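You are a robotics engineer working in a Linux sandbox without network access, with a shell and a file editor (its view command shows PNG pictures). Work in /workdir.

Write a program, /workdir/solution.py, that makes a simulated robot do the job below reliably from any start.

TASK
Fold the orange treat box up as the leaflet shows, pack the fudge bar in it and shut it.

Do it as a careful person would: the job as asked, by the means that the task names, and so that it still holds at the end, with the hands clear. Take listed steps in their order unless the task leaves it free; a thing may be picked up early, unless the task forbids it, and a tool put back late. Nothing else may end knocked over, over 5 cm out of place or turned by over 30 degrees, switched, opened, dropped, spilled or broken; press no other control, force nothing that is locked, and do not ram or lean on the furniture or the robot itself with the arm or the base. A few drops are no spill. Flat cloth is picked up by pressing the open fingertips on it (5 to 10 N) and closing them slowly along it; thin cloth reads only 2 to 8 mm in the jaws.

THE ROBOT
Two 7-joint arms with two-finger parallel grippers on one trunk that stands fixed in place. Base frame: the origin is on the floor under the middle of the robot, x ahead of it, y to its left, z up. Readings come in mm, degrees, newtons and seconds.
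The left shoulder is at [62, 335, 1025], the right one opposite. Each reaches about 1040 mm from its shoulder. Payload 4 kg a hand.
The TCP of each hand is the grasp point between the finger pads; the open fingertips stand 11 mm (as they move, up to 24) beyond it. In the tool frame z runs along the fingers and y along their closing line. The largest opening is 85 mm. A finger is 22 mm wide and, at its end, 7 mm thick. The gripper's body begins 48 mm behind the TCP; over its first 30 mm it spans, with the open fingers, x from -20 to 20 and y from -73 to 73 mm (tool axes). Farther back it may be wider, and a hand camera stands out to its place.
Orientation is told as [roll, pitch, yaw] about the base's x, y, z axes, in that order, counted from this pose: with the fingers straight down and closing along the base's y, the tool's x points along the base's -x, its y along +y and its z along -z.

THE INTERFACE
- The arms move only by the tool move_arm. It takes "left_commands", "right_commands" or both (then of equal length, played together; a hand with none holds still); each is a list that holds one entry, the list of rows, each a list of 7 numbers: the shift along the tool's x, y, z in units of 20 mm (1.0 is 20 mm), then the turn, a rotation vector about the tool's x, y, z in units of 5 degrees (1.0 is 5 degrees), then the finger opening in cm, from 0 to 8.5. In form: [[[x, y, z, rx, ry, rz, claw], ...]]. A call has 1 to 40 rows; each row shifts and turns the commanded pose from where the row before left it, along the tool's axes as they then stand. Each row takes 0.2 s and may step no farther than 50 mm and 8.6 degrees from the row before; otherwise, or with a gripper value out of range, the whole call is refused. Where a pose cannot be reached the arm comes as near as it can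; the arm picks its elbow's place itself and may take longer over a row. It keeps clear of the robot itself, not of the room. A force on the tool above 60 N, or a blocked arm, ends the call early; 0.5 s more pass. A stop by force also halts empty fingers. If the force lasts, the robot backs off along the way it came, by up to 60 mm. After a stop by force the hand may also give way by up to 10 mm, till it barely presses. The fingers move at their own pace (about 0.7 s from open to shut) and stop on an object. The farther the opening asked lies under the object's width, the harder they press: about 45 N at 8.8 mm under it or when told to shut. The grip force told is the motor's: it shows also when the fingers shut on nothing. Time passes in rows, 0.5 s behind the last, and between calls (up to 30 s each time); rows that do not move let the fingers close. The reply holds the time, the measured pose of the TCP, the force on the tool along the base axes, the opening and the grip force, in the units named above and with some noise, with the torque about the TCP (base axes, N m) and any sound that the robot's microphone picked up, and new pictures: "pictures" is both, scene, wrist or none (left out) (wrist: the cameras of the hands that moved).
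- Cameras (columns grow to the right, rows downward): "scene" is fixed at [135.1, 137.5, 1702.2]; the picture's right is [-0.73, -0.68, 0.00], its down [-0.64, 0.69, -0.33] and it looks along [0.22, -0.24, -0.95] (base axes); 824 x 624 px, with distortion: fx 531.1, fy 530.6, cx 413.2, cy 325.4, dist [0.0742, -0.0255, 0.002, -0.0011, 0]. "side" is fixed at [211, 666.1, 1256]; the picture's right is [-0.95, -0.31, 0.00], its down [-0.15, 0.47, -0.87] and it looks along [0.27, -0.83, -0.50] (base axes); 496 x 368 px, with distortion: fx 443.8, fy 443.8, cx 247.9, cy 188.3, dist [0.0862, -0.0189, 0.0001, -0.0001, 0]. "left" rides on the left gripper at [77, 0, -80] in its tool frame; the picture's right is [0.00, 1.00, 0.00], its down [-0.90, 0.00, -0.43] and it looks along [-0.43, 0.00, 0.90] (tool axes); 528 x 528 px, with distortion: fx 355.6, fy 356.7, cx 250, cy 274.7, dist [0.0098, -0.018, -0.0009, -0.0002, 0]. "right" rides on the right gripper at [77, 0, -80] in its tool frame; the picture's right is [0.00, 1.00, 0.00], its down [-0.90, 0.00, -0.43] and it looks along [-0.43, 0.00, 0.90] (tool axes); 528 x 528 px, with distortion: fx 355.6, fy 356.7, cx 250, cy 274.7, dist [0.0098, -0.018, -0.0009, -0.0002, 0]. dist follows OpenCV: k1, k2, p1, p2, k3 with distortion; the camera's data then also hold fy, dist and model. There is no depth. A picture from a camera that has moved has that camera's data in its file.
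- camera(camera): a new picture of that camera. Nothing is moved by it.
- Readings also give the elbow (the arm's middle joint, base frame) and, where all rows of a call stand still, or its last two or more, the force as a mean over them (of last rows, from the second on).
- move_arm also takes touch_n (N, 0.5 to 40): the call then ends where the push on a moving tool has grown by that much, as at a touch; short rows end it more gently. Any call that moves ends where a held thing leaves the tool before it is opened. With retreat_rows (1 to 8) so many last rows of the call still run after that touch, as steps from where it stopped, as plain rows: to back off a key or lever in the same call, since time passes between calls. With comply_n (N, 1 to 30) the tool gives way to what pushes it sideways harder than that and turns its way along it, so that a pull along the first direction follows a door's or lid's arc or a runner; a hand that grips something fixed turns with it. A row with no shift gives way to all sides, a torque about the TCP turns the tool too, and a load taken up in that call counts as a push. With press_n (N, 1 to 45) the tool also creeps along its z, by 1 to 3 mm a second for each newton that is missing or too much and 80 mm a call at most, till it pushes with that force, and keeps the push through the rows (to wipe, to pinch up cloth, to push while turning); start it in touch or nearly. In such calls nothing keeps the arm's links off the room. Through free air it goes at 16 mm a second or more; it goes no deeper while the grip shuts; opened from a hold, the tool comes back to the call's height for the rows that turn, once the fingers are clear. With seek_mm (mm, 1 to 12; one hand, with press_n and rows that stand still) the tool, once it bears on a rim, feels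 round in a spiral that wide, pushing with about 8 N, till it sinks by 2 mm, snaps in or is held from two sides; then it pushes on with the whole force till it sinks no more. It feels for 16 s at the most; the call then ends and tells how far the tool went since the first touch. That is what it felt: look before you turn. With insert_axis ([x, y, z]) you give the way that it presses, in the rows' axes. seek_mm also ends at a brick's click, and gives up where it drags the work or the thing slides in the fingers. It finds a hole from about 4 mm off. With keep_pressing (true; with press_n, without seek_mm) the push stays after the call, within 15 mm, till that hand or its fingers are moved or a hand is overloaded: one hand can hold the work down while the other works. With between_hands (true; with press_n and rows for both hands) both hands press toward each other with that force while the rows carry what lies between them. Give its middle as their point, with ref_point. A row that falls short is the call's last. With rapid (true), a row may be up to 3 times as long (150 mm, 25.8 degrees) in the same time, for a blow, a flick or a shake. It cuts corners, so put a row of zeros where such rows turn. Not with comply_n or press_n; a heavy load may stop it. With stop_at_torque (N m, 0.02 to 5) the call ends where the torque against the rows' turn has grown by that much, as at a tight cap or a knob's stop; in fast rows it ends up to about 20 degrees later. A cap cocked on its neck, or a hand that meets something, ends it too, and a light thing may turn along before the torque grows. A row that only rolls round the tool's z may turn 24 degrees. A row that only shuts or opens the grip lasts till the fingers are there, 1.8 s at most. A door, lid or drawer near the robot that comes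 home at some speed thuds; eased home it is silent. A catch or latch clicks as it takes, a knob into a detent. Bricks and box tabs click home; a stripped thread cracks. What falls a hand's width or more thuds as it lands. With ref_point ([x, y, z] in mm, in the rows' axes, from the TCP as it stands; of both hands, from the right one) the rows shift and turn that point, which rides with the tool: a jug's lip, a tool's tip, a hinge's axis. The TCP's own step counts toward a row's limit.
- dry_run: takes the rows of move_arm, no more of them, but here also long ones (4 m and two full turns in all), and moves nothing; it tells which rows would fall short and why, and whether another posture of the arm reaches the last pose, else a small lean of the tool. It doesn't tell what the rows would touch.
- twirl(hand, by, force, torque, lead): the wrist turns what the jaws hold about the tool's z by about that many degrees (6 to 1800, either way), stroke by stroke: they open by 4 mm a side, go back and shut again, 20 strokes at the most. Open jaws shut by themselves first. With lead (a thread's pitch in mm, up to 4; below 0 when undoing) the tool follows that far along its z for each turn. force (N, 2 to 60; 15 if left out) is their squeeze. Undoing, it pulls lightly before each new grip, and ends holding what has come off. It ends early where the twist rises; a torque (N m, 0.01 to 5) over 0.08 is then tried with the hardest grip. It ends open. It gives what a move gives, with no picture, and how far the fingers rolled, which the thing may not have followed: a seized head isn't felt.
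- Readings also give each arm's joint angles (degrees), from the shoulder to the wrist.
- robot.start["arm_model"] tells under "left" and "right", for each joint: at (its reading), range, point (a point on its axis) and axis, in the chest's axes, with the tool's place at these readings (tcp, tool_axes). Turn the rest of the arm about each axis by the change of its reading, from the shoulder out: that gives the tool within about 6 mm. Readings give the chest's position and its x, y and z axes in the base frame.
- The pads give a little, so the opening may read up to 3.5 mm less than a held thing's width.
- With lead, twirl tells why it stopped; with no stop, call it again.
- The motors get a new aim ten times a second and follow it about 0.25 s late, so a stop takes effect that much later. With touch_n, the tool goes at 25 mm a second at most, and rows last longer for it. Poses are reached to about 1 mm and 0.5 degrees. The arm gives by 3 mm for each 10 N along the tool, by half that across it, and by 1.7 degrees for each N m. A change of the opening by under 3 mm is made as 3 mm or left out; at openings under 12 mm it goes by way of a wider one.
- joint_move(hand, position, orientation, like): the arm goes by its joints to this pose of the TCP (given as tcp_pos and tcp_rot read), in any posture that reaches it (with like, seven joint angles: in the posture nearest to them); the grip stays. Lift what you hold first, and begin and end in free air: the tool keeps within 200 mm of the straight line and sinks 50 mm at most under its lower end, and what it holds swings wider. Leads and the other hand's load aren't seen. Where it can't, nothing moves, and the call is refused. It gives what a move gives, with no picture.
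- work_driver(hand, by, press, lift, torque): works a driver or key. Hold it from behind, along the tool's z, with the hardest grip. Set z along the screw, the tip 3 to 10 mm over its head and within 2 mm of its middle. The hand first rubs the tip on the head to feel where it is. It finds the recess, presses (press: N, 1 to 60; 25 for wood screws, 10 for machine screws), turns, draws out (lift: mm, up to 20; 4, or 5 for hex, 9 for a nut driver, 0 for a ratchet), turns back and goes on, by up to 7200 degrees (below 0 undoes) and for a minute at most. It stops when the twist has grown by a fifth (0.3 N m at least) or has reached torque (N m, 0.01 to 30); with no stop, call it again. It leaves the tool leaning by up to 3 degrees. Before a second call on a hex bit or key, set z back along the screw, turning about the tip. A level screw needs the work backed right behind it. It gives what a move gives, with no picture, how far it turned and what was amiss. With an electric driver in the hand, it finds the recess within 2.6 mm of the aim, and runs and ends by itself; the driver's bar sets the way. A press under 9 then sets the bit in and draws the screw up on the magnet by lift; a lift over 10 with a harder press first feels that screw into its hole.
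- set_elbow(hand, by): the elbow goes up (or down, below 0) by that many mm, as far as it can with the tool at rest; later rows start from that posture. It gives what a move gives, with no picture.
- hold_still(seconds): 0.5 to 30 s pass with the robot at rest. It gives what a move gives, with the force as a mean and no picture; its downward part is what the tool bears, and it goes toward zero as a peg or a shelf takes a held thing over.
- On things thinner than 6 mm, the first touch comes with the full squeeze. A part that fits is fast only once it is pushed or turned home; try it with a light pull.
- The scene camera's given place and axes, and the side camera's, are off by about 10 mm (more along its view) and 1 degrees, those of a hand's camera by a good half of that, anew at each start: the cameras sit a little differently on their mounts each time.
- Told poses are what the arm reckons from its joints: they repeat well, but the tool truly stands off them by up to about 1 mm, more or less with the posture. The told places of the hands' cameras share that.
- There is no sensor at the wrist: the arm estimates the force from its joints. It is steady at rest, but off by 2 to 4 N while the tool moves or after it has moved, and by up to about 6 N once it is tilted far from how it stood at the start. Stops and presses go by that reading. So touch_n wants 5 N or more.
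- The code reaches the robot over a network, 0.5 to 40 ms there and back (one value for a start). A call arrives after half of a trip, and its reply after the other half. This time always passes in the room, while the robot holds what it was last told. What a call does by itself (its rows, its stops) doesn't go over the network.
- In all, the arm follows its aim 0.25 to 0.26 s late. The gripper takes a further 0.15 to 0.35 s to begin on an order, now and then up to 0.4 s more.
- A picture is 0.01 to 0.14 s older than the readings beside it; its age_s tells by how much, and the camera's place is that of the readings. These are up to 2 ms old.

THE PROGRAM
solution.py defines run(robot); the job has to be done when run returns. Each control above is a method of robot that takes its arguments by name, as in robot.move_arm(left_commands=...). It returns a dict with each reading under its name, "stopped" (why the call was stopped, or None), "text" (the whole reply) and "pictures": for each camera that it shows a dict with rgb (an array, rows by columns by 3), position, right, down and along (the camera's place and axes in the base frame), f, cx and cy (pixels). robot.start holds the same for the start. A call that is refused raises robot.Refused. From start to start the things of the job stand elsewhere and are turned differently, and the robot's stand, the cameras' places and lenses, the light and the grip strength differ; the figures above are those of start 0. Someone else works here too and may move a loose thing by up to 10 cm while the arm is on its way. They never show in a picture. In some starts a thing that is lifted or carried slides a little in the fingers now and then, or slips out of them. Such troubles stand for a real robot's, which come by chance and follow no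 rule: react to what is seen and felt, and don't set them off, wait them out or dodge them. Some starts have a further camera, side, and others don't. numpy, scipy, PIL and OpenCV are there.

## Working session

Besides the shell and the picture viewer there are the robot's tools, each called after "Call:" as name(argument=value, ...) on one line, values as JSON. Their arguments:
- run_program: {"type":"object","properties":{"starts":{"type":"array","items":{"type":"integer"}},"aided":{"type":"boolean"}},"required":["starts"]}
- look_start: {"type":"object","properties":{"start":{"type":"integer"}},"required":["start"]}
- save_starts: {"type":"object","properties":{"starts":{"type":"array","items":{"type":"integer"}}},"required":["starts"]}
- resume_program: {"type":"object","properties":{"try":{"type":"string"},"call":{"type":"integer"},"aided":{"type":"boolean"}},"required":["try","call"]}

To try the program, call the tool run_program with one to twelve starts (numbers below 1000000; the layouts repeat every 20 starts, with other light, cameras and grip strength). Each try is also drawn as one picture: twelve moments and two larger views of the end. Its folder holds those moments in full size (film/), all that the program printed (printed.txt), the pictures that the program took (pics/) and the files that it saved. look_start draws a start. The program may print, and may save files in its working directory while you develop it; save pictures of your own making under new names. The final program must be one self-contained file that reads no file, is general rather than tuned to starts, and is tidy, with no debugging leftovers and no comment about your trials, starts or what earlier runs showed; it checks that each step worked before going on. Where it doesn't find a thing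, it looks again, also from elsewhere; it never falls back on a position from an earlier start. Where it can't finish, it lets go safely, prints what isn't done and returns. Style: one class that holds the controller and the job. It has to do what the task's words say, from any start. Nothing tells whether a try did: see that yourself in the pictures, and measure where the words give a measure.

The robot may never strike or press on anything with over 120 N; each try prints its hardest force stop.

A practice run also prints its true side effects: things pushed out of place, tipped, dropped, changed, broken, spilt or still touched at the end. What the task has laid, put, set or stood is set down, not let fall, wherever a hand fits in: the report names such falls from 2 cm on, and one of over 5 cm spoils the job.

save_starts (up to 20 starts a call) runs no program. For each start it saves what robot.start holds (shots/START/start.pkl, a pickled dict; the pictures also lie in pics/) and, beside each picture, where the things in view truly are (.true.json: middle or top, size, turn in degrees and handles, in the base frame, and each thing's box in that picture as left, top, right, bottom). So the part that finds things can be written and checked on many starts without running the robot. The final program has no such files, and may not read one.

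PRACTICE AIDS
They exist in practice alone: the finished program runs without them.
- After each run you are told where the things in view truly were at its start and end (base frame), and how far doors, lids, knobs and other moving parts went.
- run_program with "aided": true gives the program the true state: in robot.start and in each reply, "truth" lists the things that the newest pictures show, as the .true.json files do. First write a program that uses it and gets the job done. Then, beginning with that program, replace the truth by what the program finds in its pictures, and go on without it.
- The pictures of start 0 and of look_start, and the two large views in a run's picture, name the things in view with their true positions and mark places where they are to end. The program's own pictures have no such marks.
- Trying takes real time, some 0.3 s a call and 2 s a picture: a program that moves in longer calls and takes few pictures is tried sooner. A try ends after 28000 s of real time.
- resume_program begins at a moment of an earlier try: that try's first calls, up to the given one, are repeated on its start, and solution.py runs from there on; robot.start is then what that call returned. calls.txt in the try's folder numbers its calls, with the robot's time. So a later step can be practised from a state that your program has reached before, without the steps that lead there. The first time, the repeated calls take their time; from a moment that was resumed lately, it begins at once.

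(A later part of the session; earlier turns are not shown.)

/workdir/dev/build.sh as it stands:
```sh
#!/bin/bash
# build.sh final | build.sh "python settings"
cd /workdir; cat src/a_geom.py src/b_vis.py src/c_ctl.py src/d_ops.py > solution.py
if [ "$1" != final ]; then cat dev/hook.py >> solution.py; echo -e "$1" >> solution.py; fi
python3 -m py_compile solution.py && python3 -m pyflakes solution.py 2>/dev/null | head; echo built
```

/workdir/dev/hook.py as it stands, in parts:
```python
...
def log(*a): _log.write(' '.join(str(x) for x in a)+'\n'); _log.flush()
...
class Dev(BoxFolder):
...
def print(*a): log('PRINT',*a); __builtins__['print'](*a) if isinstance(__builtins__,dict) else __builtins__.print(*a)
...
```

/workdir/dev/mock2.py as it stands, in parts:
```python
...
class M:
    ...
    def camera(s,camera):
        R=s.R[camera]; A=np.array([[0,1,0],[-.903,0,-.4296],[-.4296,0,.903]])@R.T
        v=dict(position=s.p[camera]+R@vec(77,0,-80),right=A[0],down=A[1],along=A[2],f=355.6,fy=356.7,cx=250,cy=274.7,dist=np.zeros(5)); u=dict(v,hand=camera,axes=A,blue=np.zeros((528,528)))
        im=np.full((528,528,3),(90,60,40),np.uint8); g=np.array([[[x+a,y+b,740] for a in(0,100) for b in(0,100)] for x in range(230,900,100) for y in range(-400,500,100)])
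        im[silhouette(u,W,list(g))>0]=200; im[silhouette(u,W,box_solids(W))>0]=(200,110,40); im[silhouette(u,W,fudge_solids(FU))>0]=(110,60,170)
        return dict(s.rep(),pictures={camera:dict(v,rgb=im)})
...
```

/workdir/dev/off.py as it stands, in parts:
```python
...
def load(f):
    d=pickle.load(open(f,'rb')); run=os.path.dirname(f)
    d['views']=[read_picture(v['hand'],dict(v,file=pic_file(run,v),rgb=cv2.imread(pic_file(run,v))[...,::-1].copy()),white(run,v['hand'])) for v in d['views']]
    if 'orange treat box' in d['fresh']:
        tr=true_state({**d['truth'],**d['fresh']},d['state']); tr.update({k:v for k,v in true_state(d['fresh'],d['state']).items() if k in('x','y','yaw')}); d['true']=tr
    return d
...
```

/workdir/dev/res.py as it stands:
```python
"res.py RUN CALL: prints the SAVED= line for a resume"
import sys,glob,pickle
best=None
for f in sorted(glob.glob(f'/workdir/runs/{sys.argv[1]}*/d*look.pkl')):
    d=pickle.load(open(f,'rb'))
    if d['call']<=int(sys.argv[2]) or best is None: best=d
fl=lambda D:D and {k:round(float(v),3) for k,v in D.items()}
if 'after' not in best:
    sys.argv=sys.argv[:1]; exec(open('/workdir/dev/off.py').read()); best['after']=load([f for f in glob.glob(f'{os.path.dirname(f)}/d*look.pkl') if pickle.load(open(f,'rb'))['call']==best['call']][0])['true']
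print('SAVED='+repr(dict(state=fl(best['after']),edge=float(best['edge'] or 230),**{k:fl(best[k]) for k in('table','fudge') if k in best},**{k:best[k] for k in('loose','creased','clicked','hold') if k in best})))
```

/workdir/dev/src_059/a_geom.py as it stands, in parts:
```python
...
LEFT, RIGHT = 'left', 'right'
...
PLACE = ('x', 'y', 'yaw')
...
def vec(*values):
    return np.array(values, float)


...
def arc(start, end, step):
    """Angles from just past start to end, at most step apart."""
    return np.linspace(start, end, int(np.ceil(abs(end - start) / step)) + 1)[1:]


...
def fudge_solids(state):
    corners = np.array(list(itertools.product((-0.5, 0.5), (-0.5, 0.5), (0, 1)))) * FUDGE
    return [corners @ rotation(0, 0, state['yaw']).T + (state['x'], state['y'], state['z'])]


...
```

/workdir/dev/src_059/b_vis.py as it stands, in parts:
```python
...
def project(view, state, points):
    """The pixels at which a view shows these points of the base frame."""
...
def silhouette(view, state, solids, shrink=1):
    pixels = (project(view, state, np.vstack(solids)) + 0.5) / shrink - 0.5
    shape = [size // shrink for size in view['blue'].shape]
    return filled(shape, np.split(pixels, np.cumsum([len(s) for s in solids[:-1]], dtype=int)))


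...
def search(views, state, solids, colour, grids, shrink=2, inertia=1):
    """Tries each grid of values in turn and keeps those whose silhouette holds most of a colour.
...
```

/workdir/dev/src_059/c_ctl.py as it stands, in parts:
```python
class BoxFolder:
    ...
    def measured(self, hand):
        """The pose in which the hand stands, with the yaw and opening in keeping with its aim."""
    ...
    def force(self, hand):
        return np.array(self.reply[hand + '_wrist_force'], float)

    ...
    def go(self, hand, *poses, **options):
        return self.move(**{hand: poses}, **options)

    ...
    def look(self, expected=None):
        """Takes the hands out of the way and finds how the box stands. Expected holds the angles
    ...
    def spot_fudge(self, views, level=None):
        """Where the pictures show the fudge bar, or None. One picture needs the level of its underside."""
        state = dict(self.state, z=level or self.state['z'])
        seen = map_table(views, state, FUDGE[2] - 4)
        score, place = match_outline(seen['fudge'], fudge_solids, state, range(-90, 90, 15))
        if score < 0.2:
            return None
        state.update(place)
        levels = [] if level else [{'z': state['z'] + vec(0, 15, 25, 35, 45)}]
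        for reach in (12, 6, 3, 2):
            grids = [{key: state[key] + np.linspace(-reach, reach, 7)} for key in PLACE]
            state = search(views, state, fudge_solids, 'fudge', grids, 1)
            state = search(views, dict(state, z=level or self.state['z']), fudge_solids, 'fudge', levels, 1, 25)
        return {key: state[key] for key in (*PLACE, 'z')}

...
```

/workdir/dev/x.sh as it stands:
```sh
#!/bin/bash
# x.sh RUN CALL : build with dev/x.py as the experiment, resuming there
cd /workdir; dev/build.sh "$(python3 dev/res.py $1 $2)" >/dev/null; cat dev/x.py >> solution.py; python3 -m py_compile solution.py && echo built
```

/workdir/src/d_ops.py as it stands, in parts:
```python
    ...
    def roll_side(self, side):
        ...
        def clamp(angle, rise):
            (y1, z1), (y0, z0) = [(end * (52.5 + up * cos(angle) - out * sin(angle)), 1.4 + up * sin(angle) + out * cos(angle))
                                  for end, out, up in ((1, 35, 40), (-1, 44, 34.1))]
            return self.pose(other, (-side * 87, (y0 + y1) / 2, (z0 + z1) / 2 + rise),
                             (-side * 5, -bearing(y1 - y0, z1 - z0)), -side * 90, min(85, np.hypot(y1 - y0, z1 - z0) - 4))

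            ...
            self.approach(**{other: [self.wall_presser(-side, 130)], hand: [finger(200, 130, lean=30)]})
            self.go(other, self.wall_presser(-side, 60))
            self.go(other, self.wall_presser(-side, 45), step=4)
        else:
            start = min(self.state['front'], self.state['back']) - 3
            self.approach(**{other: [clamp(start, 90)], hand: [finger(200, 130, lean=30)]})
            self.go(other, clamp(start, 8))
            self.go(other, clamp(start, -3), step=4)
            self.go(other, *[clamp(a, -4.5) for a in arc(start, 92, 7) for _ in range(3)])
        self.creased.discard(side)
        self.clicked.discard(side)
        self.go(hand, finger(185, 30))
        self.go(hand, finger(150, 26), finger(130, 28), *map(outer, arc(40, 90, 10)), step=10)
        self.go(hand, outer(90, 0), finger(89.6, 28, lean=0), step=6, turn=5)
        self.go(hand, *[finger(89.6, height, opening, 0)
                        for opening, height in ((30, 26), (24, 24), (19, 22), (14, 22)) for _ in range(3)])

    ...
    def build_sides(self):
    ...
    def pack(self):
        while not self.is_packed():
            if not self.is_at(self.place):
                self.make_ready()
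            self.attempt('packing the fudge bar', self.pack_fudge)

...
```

```bash
cd /workdir && dev/L '.' '' 260
```

```text
/workdir/runs/068_start9
. 1 work:5 L e[-2 0 -5] R e[0 3 13] F[2 -3 24] w9/18 | F=91.1 lfe=87 lbe=83 lO=30 lT=48 lI=20 rfe=90 rbe=90 rO=90.0 rT=80.9 rI=99.6 heard: click, click
. 2 work:6 R | box[1 -3 1] -0 t0 rO=89.5 rT=80.6 rI=98.4 
PRINT The box is folded, packed and shut.
END finding the box and the fudge bar 2 calls
```

```bash
cd /workdir && grep -E 'roll_side:26' runs/059_start*/log.txt | cut -c1-100; cat > dev/x.py <<'EOF'
def work(s):
    a=s.aim[LEFT].copy(); s.robot.camera(camera='scene'); T=s.spy
    def g(n): return T.seen.get('orange treat box '+n,{}).get('now')
    for rise in (0,1,2,3,4,5,6,7,8,10,8,6,4,2,0):
        s.go(LEFT,np.r_[a[:2],a[2]+rise,a[3:]],np.r_[a[:2],a[2]+rise,a[3:]])
        log('G',rise,g('front wall'),g('back wall'),round(s.measured(LEFT)[2]-a[2],1),s.force(LEFT))
Dev.work=work
EOF
dev/x.sh 059_start11 248
```

```text
runs/059_start11/log.txt:. 248 roll_side:26 L e[1 1 4] F[0 1 8]  | 
runs/059_start11/log.txt:. 287 roll_side:26 L e[1 2 5] F[1 2 9]  | 
runs/059_start13/log.txt:. 248 roll_side:26 L e[0 0 4] F[2 -1 9]  | 
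runs/059_start14/log.txt:. 261 roll_side:26 L e[1 2 4] F[-1 -2 10]  | 
runs/059_start15/log.txt:. 245 roll_side:26 L e[1 1 4] F[2 -1 9]  | 
runs/059_start16/log.txt:. 249 roll_side:26 L e[1 2 3] F[-3 2 5]  | 
runs/059_start9/log.txt:. 245 roll_side:26 L e[1 1 4] F[0 2 7]  | 
built
```

Call:
resume_program(try="059_start11", call=248, aided=true)

```text
start 11: the program ran to its end; ended at 646 s after 16 calls; force stops 0; side effects: treat box left back ear is still touched; treat box left front ear is still touched; picture: runs/069_start11/film.png
truly, at the start (base frame, mm): orange treat box middle [528.0, -183.0, 741.0], turned 20.0 degrees; fudge bar middle [494.0, 157.0, 751.0], turned -50.0 degrees; orange treat box inside top [527.0, -179.0, 743.0], turned 20.0 degrees; orange treat box tuck flap middle [453.0, 29.0, 741.0], turned to -0.0 degrees (shut 90.0, open 0.0); orange treat box left front ear middle [452.0, -290.0, 741.0], turned to -0.0 degrees (shut 90.0, open 0.0); orange treat box right lid wing middle [566.0, -6.0, 741.0], turned to 0.0 degrees (shut 90.0, open 0.0); orange treat box front wall middle [554.0, -255.0, 741.0], turned to 0.0 degrees (shut 90.0, open 0.0); orange treat box lid middle [477.0, -39.0, 741.0], turned to -0.0 degrees (shut 90.0, open 0.0); orange treat box left outer wall middle [422.0, -221.0, 741.0], turned to -0.0 degrees (shut 90.0, open 0.0); orange treat box left wall top middle [396.0, -230.0, 741.0], turned to 0.0 degrees (shut 90.0, open 0.0); orange treat box left inner wall middle [370.0, -239.0, 741.0], turned to 0.0 degrees (shut 90.0, open 0.0); orange treat box right back ear middle [604.0, -75.0, 741.0], turned to 0.0 degrees (shut 90.0, open 0.0); orange treat box right front ear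 middle [655.0, -218.0, 741.0], turned to -0.0 degrees (shut 90.0, open 0.0); orange treat box back wall middle [502.0, -110.0, 741.0], turned to -0.0 degrees (shut 90.0, open 0.0); orange treat box left lid wing middle [388.0, -70.0, 741.0], turned to 0.0 degrees (shut 90.0, open 0.0); orange treat box left back ear middle [402.0, -147.0, 741.0], turned to 0.0 degrees (shut 90.0, open 0.0)
truly, at the end (base frame, mm): orange treat box middle [487.0, 1.0, 741.0], turned -90.0 degrees; fudge bar middle [380.0, 216.0, 751.0], turned -90.0 degrees; orange treat box inside top [491.0, 1.0, 743.0], turned -90.0 degrees; orange treat box left inner wall middle [488.0, 131.0, 796.0], turned to 20.7 degrees (shut 90.0, open 0.0); orange treat box left back ear middle [520.0, 87.0, 767.0], turned to 85.2 degrees (shut 90.0, open 0.0); orange treat box left front ear middle [456.0, 87.0, 766.0], turned to 88.3 degrees (shut 90.0, open 0.0); orange treat box left outer wall middle [488.0, 111.0, 754.0], turned to 29.4 degrees (shut 90.0, open 0.0); orange treat box left wall top middle [488.0, 133.0, 769.0], turned to 46.8 degrees (shut 90.0, open 0.0); orange treat box left lid wing middle [551.0, 95.0, 842.0], turned to -0.6 degrees (shut 90.0, open 0.0); orange treat box back wall middle [542.0, 1.0, 766.0], turned to 84.4 degrees (shut 90.0, open 0.0); orange treat box front wall middle [433.0, 1.0, 766.0], turned to 85.4 degrees (shut 90.0, open 0.0); orange treat box lid middle [551.0, 0.0, 841.0], turned to -1.1 degrees (shut 90.0, open 0.0); orange treat box right inner wall middle [487.0, -127.0, 798.0], turned to 19.0 degrees (shut 90.0, open 0.0); orange treat box right lid wing middle [550.0, -94.0, 842.0], turned to 0.2 degrees (shut 90.0, open 0.0); orange treat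 box right wall top middle [487.0, -130.0, 771.0], turned to 47.0 degrees (shut 90.0, open 0.0); orange treat box tuck flap middle [558.0, 0.0, 912.0], turned to 1.3 degrees (shut 90.0, open 0.0)
truly, parts that move: orange treat box tuck flap turns from 90 (shut) to 0 (open) degrees: -0 at the start, -0 to 2.7 on the way, 1.3 at the end; orange treat box left front ear turns from 90 (shut) to 0 (open) degrees: -0 at the start, -3.8 to 172 on the way, 88.3 at the end; orange treat box right lid wing turns from 90 (shut) to 0 (open) degrees: 0 at the start, 0 to 0.2 on the way, 0.2 at the end; orange treat box front wall turns from 90 (shut) to 0 (open) degrees: 0 at the start, 0 to 136.9 on the way, 85.4 at the end; orange treat box lid turns from 90 (shut) to 0 (open) degrees: -0 at the start, -1.4 to 10.6 on the way, -1.1 at the end; orange treat box left outer wall turns from 90 (shut) to 0 (open) degrees: -0 at the start, -0.1 to 88.6 on the way, 29.4 at the end; orange treat box left wall top turns from 90 (shut) to 0 (open) degrees: 0 at the start, -2.2 to 93.8 on the way, 46.8 at the end; orange treat box left inner wall turns from 90 (shut) to 0 (open) degrees: 0 at the start, 0 to 95.1 on the way, 20.7 at the end
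The box is folded, packed and shut.
```

```bash
cd /workdir && dev/L '^G' '' 260
```

```text
/workdir/runs/069_start11
G 0 92.7 91.4 0.0 [1.2 0.3 8.2]
G 1 92.4 91.3 0.3 [1. 0.7 6.4]
G 2 92.4 91.3 0.3 [ 0.5 -0.3 6. ]
G 3 92.0 91.1 0.6 [1.6 0.4 4.5]
G 4 91.1 89.4 1.2 [2.3 0.2 3.1]
G 5 90.0 87.4 2.0 [ 2.7 -0.2 2.3]
G 6 89.8 86.9 2.1 [ 2.1 -0.1 1.9]
G 7 88.7 82.3 3.2 [1. 0. 0.7]
G 8 87.2 79.9 3.9 [ 1.1 -0.1 0.4]
G 10 77.2 72.8 6.5 [ 2.6 -0.3 1.1]
G 8 77.4 72.8 6.4 [1.8 0.2 3. ]
G 6 78.3 73.9 5.7 [1.5 0.9 5.6]
G 4 81.6 78.7 3.0 [ 0.6 -0.1 6.5]
G 2 84.1 82.3 0.5 [0.6 0.6 6.4]
G 0 85.4 84.4 -0.8 [ 0.6 -0.3 6.2]
```

```bash
cd /workdir && python3 - <<'EOF'
p='src/d_ops.py'; s=open(p).read()
old="""            self.go(other, *[clamp(a, -4.5) for a in arc(start, 92, 7) for _ in range(3)])
"""
new=old+"""            lowest = self.measured(other)[2]
            for rise in np.arange(-1.5, 4):     # walls that lean inward would get under the rolled one
                self.go(other, clamp(92, rise))
                if self.measured(other)[2] > lowest + 1.4:
                    break
"""
assert old in s; open(p,'w').write(s.replace(old,new))
EOF
grep -E 'LOOK.*creasing the left' runs/059_start*/log.txt | cut -c1-60
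cat > dev/x.py <<'EOF'
def work(s):
    s.look({}); s.build_sides(); s.pack()
Dev.work=work; LIVE=True
EOF
dev/x.sh 059_start11 241; cat dev/res.py
```

```text
runs/059_start11/log.txt:LOOK 241 t616 [creasing the left wa
runs/059_start13/log.txt:LOOK 241 t611 [creasing the left wa
runs/059_start14/log.txt:LOOK 254 t647 [creasing the left wa
runs/059_start15/log.txt:LOOK 238 t596 [creasing the left wa
runs/059_start16/log.txt:LOOK 242 t597 [creasing the left wa
runs/059_start9/log.txt:LOOK 238 t598 [creasing the left wal
built
"res.py RUN CALL: prints the SAVED= line for a resume"
import sys,glob,pickle
best=None
for f in sorted(glob.glob(f'/workdir/runs/{sys.argv[1]}*/d*look.pkl')):
    d=pickle.load(open(f,'rb'))
    if d['call']<=int(sys.argv[2]) or best is None: best=d
fl=lambda D:D and {k:round(float(v),3) for k,v in D.items()}
if 'after' not in best:
    sys.argv=sys.argv[:1]; exec(open('/workdir/dev/off.py').read()); best['after']=load([f for f in glob.glob(f'{os.path.dirname(f)}/d*look.pkl') if pickle.load(open(f,'rb'))['call']==best['call']][0])['true']
print('SAVED='+repr(dict(state=fl(best['after']),edge=float(best['edge'] or 230),**{k:fl(best[k]) for k in('table','fudge') if k in best},**{k:best[k] for k in('loose','creased','clicked','hold') if k in best})))
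```

Call:
resume_program(try="059_start11", call=241, aided=true)

```text
start 11: the program ran to its end; ended at 794 s after 85 calls; force stops 0; side effects: none; picture: runs/070_start11/film.png
truly, at the start (base frame, mm): orange treat box middle [528.0, -183.0, 741.0], turned 20.0 degrees; fudge bar middle [494.0, 157.0, 751.0], turned -50.0 degrees; orange treat box inside top [527.0, -179.0, 743.0], turned 20.0 degrees; orange treat box tuck flap middle [453.0, 29.0, 741.0], turned to -0.0 degrees (shut 90.0, open 0.0); orange treat box left front ear middle [452.0, -290.0, 741.0], turned to -0.0 degrees (shut 90.0, open 0.0); orange treat box right lid wing middle [566.0, -6.0, 741.0], turned to 0.0 degrees (shut 90.0, open 0.0); orange treat box front wall middle [554.0, -255.0, 741.0], turned to 0.0 degrees (shut 90.0, open 0.0); orange treat box lid middle [477.0, -39.0, 741.0], turned to -0.0 degrees (shut 90.0, open 0.0); orange treat box left outer wall middle [422.0, -221.0, 741.0], turned to -0.0 degrees (shut 90.0, open 0.0); orange treat box left wall top middle [396.0, -230.0, 741.0], turned to 0.0 degrees (shut 90.0, open 0.0); orange treat box left inner wall middle [370.0, -239.0, 741.0], turned to 0.0 degrees (shut 90.0, open 0.0); orange treat box right back ear middle [604.0, -75.0, 741.0], turned to 0.0 degrees (shut 90.0, open 0.0); orange treat box right front ear middle [655.0, -218.0, 741.0], turned to -0.0 degrees (shut 90.0, open 0.0); orange treat box back wall middle [502.0, -110.0, 741.0], turned to -0.0 degrees (shut 90.0, open 0.0); orange treat box left lid wing middle [388.0, -70.0, 741.0], turned to 0.0 degrees (shut 90.0, open 0.0); orange treat box left back ear middle [402.0, -147.0, 741.0], turned to 0.0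 degrees (shut 90.0, open 0.0)
truly, at the end (base frame, mm): orange treat box middle [488.0, 3.0, 741.0], turned -90.0 degrees; fudge bar middle [480.0, 3.0, 754.0], turned -90.0 degrees; orange treat box inside top [492.0, 3.0, 743.0], turned -90.0 degrees; orange treat box tuck flap middle [543.0, 3.0, 913.0], turned to 1.3 degrees (shut 90.0, open 0.0); orange treat box right lid wing middle [542.0, -92.0, 843.0], turned to 0.2 degrees (shut 90.0, open 0.0); orange treat box left lid wing middle [542.0, 97.0, 843.0], turned to -0.1 degrees (shut 90.0, open 0.0); orange treat box lid middle [542.0, 3.0, 841.0], turned to -0.8 degrees (shut 90.0, open 0.0); orange treat box right wall top middle [488.0, -83.0, 790.0], turned to 92.5 degrees (shut 90.0, open 0.0); orange treat box left wall top middle [487.0, 88.0, 791.0], turned to 89.0 degrees (shut 90.0, open 0.0); orange treat box right outer wall middle [488.0, -86.0, 766.0], turned to 89.4 degrees (shut 90.0, open 0.0); orange treat box left outer wall middle [487.0, 91.0, 766.0], turned to 89.4 degrees (shut 90.0, open 0.0); orange treat box left inner wall middle [487.0, 84.0, 767.0], turned to 90.2 degrees (shut 90.0, open 0.0); orange treat box right inner wall middle [488.0, -79.0, 766.0], turned to 86.7 degrees (shut 90.0, open 0.0); orange treat box right front ear middle [458.0, -83.0, 765.0], turned to 89.4 degrees (shut 90.0, open 0.0); orange treat box left front ear middle [457.0, 88.0, 765.0], turned to 89.4 degrees (shut 90.0, open 0.0); orange treat box right back ear middle [518.0, -82.0, 765.0], turned to 89.4 degrees (shut 90.0, open 0.0)
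truly, parts that move: orange treat box tuck flap turns from 90 (shut) to 0 (open) degrees: -0 at the start, -0 to 2.7 on the way, 1.3 at the end; orange treat box left front ear turns from 90 (shut) to 0 (open) degrees: -0 at the start, -3.8 to 172 on the way, 89.4 at the end; orange treat box right lid wing turns from 90 (shut) to 0 (open) degrees: 0 at the start, 0 to 0.2 on the way, 0.2 at the end; orange treat box front wall turns from 90 (shut) to 0 (open) degrees: 0 at the start, 0 to 136.9 on the way, 89.4 at the end; orange treat box lid turns from 90 (shut) to 0 (open) degrees: -0 at the start, -1.1 to 10.6 on the way, -0.8 at the end; orange treat box left outer wall turns from 90 (shut) to 0 (open) degrees: -0 at the start, -0.1 to 90.5 on the way, 89.4 at the end; orange treat box left wall top turns from 90 (shut) to 0 (open) degrees: 0 at the start, -2.2 to 93.8 on the way, 89 at the end; orange treat box left inner wall turns from 90 (shut) to 0 (open) degrees: 0 at the start, 0 to 108.1 on the way, 90.2 at the end
The box is folded, packed and shut.
```

```bash
cd /workdir && dev/L '.' '' 200
```

```text
/workdir/runs/070_start11
. 1 withdraw:8 L R | lfe=88 lbe=85 lO=29 lT=47 lI=21 rfe=88 rbe=86 rO=32 rT=47 rI=19 
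LOOK 5 t619 [finding the box and the fudge bar] TRUE 490 1 -90 t0 F=56 B=52 lfe=88 lbe=85 lO=29 lT=47 lI=21 rfe=88 rbe=86 rO=32 rT=47 rI=19 ERR [ 0.3 1. -0.2] q0.88
 fudge true [380.0, 216.0, 751.0] -90.0 t 0 err [ 0. -0.7 -0.3 -0.3] 2
. 7 roll_side:23 L R | B=52 
. 10 roll_side:24 L | F=56 
. 11 roll_side:25 L w85/1 | 
. 12 roll_side:26 L e[1 2 5] F[1 1 8] | F=87 B=91 
. 13 roll_side:29 L e[0 2 3] F[1 2 4] | 
. 14 roll_side:29 L e[1 1 2] F[0 2 4] | 
. 15 roll_side:29 L e[0 1 2] | 
. 16 roll_side:34 R | B=88 
. 17 roll_side:35 R w38/1 | rbe=89 rO=89 rI=31 
. 18 roll_side:36 R | rT=77 rI=55 
. 19 roll_side:37 R w16/6 | rT=80 rI=87 
. 20 lock_side:19 R F[3 -2 2] w10/13 | rT=72 rI=108 
. 21 lock_side:22 R e[0 2 9] F[5 -1 17] w10/15 | rT=80 rI=100 heard: click, click
. 23 lock_side:26 R e[-2 0 13] F[5 -5 26] | rT=94 rI=87 
. 24 lock_side:31 L R | lbe=82 
LOOK 29 t675 [locking the right wall] TRUE 488 1 -90 t0 F=87 B=88 lbe=82 rbe=89 rO=89 rT=92 rI=87 ERR [0. 1.1 0.2] lbe+10 q0.94
. 35 roll_side:20 R e[-1 1 8] F[1 -3 14] | 
. 36 roll_side:34 L r e[-1 1 8] F[1 -2 14] | 
. 37 roll_side:35 L r e[-1 1 8] F[1 -2 14] | lbe=89 lO=87 lI=32 
. 38 roll_side:36 L r e[-1 1 8] F[1 -2 15] | lT=76 lI=57 
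. 39 roll_side:37 L F[4 1 -1] w16/6 r e[-1 1 8] F[0 -2 14] | lT=80 lI=88 
. 40 lock_side:19 L w9/14 r e[-2 1 8] F[0 -2 15] | lO=90 lT=72 lI=108 
. 41 lock_side:22 L e[0 1 10] F[0 0 17] w9/15 r e[-2 1 8] F[0 -1 15] | lT=81 lI=99 heard: click, click
. 42 lock_side:23 L r e[-2 1 8] F[0 -2 15] | 
. 43 lock_side:26 L e[2 -1 14] F[-1 -4 26] r e[-2 1 8] F[0 -1 14] | lT=90 lI=90 
LOOK 49 t735 [locking the left wall] TRUE 488 3 -90 t0 lfe=89 lbe=89 lO=89 lT=89 lI=90 ERR [0.4 0.6 0.2] q0.88
. 0 follow [ 0. 1. -0.3 0. ]
. 0 follow [ 0. 1. -0.3 0. ]
. 0 follow [ 0. 0. -0.3 0. ]
. 0 follow [ 0. 0. -0.3 0. ]
. 63 close_gently:5 L w47/1 | 
. 71 close_gently:5 L w47/2 | 
. 75 pick_fudge:22 L w47/2 | 
. 76 pack_fudge:12 L w47/2 | 
. 78 pack_fudge:14 L w47/2 | 
LOOK 85 t794 [packing the fudge bar] TRUE 488 3 -90 t0 ERR [-0. 1.3 0.2] q0.86
 fudge true [480.0, 3.0, 754.0] -90.0 t 0 err [ 0. 4. 11.7 0. ] 2
PRINT The box is folded, packed and shut.
END packing the fudge bar 85 calls
```

```bash
cd /workdir && cat dev/off.py; cat > dev/t11.py <<'EOF'
import sys; A=sys.argv[1:]; sys.argv=sys.argv[:1]
exec(open('/workdir/dev/off.py').read())
ims=[]
for pat in A:
  for run in sorted(glob.glob(f'/workdir/runs/{pat}*')):
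    fs=sorted(glob.glob(run+'/d*fudge.pkl'))
    if not fs: continue
    d=load(fs[-1]); t=d['truth']['fudge bar']; V=d['views']; st=dict(d['state'],x=t['centre'][0],y=t['centre'][1],yaw=t['yaw'])
    out=[]
    for dz in (0,3,8,15,25,35,45):
        s=dict(st,z=740+dz); s=search(V,s,fudge_solids,'fudge',[{k:s[k]+np.linspace(-6,6,7)} for k in PLACE],1)
        out.append(int(sum(np.vdot(silhouette(v,s,fudge_solids(s)),2*v['fudge']-v['light']-v['card']) for v in V)))
    print(run[-12:],out)
    for v in V[:2]:
        s=dict(st,z=743); p=project(v,s,fudge_solids(s)[0]); c=p.mean(0).astype(int); im=v['rgb'].copy()
        cv2.polylines(im,[cv2.convexHull(p.astype(np.int32))],True,(0,255,0),1)
        cs,_=cv2.findContours(v['fudge'].astype(np.uint8),cv2.RETR_LIST,cv2.CHAIN_APPROX_NONE); cv2.drawContours(im,cs,-1,(255,255,0),1)
        ims.append(im[c[1]-90:c[1]+90,c[0]-90:c[0]+90,::-1])
cv2.imwrite('/workdir/pics/m.png',np.vstack([np.hstack(ims[0::2]),np.hstack(ims[1::2])]))
EOF
python3 dev/t11.py 059 070
```

```text
"offline: load saved looks"
import sys,glob,json,pickle,os,numpy as np,cv2
sys.path.insert(0,'/workdir')
src=''.join(open(f'/workdir/src/{f}').read() for f in('a_geom.py','b_vis.py','c_ctl.py','d_ops.py'))
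exec(compile(src,'sol','exec'))
hk=open('/workdir/dev/hook.py').read(); exec(hk[hk.index('TN={'):hk.index('class Spy')]+hk[hk.index('def true_state'):hk.index('class Dev')])
np.set_printoptions(precision=1,suppress=True,linewidth=200)
_idx={}
def pic_file(run,v):
    if run not in _idx:
        _idx[run]=[(f[:-5]+'.png',np.array(json.load(open(f))['position'])) for f in sorted(glob.glob(f'{run}/pics/*.json')) if 'true' not in f and not os.path.basename(f).startswith('000') and ('left' in f or 'right' in f)]
        ns=sorted({w['n'] for f in glob.glob(run+'/d*.pkl') for w in pickle.load(open(f,'rb'))['views']}); _idx[run,'n']=ns
    L=_idx[run]; ns=_idx[run,'n']; k=ns.index(v['n'])
    c=[i for i,(f,p) in enumerate(L) if v['hand'] in os.path.basename(f) and np.abs(p-v['position']).max()<0.06 and i>=k]
    return L[min(c)][0]
def white(run,hand):
    if (run,hand) not in _idx:
        f=[f for f in sorted(glob.glob(f'{run}/pics/*{hand}.png')) if not os.path.basename(f).startswith('000')][0]; _idx[run,hand]=table_colour(dict(rgb=cv2.imread(f)[...,::-1]))
    return _idx[run,hand]
def load(f):
    d=pickle.load(open(f,'rb')); run=os.path.dirname(f)
    d['views']=[read_picture(v['hand'],dict(v,file=pic_file(run,v),rgb=cv2.imread(pic_file(run,v))[...,::-1].copy()),white(run,v['hand'])) for v in d['views']]
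    if 'orange treat box' in d['fresh']:
        tr=true_state({**d['truth'],**d['fresh']},d['state']); tr.update({k:v for k,v in true_state(d['fresh'],d['state']).items() if k in('x','y','yaw')}); d['true']=tr
    return d
def folder(d):
    s=BoxFolder.__new__(BoxFolder); s.state=dict(d['state']); s.views=d['views']; s.edge=d['edge']; s.table=d.get('table'); s.fudge=d.get('fudge'); s.aim=d['aim']; s.clicked=set(); s.task=d['task']; s.loose=d.get('loose',HINGES); return s
def draw(v,state,col=(0,255,0),img=None):
    img=v['rgb'][...,::-1].copy() if img is None else img
    for sl in box_solids(state): cv2.polylines(img,[np.round(project(v,state,sl[1::2])*16).astype(np.int32)],True,col,1,cv2.LINE_AA,4)
    return img
/059_start11 [11107, 11444, 11506, 11375, 10647, 8971, 7187]
/059_start13 [11043, 11209, 11206, 11017, 10162, 8511, 6823]
/059_start14 [11397, 11654, 11660, 11435, 10604, 8977, 7320]
/059_start15 [10953, 11195, 11133, 10937, 10134, 8533, 6903]
/059_start16 [10909, 11090, 11083, 10878, 9999, 8664, 7123]
s/059_start9 [11106, 11463, 11568, 11480, 10605, 8948, 7232]
/070_start11 [11154, 11604, 11689, 11612, 10904, 9214, 7389]
```

View /workdir/pics/m.png

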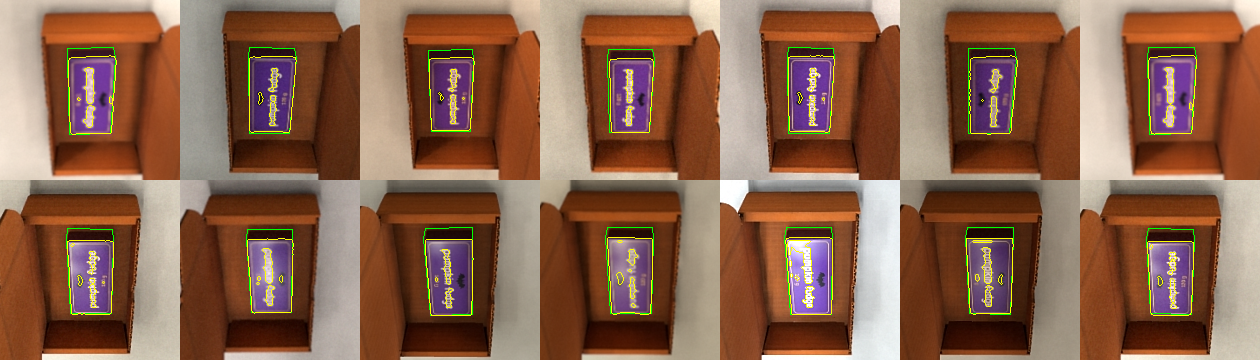

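```bash
cd /workdir && python3 - <<'EOF'
p='src/c_ctl.py'; s=open(p).read()
old="""        levels = [] if level else [{'z': state['z'] + vec(0, 15, 25, 35, 45)}]
"""
new="""        may_lean = not level and np.hypot(*(state[key] - self.state[key] for key in 'xy')) < 130
        levels = [{'z': state['z'] + vec(0, 15, 25, 35, 45)}] if may_lean else []
"""
assert old in s; open(p,'w').write(s.replace(old,new))
EOF
dev/build.sh ""
```

```text
built
```

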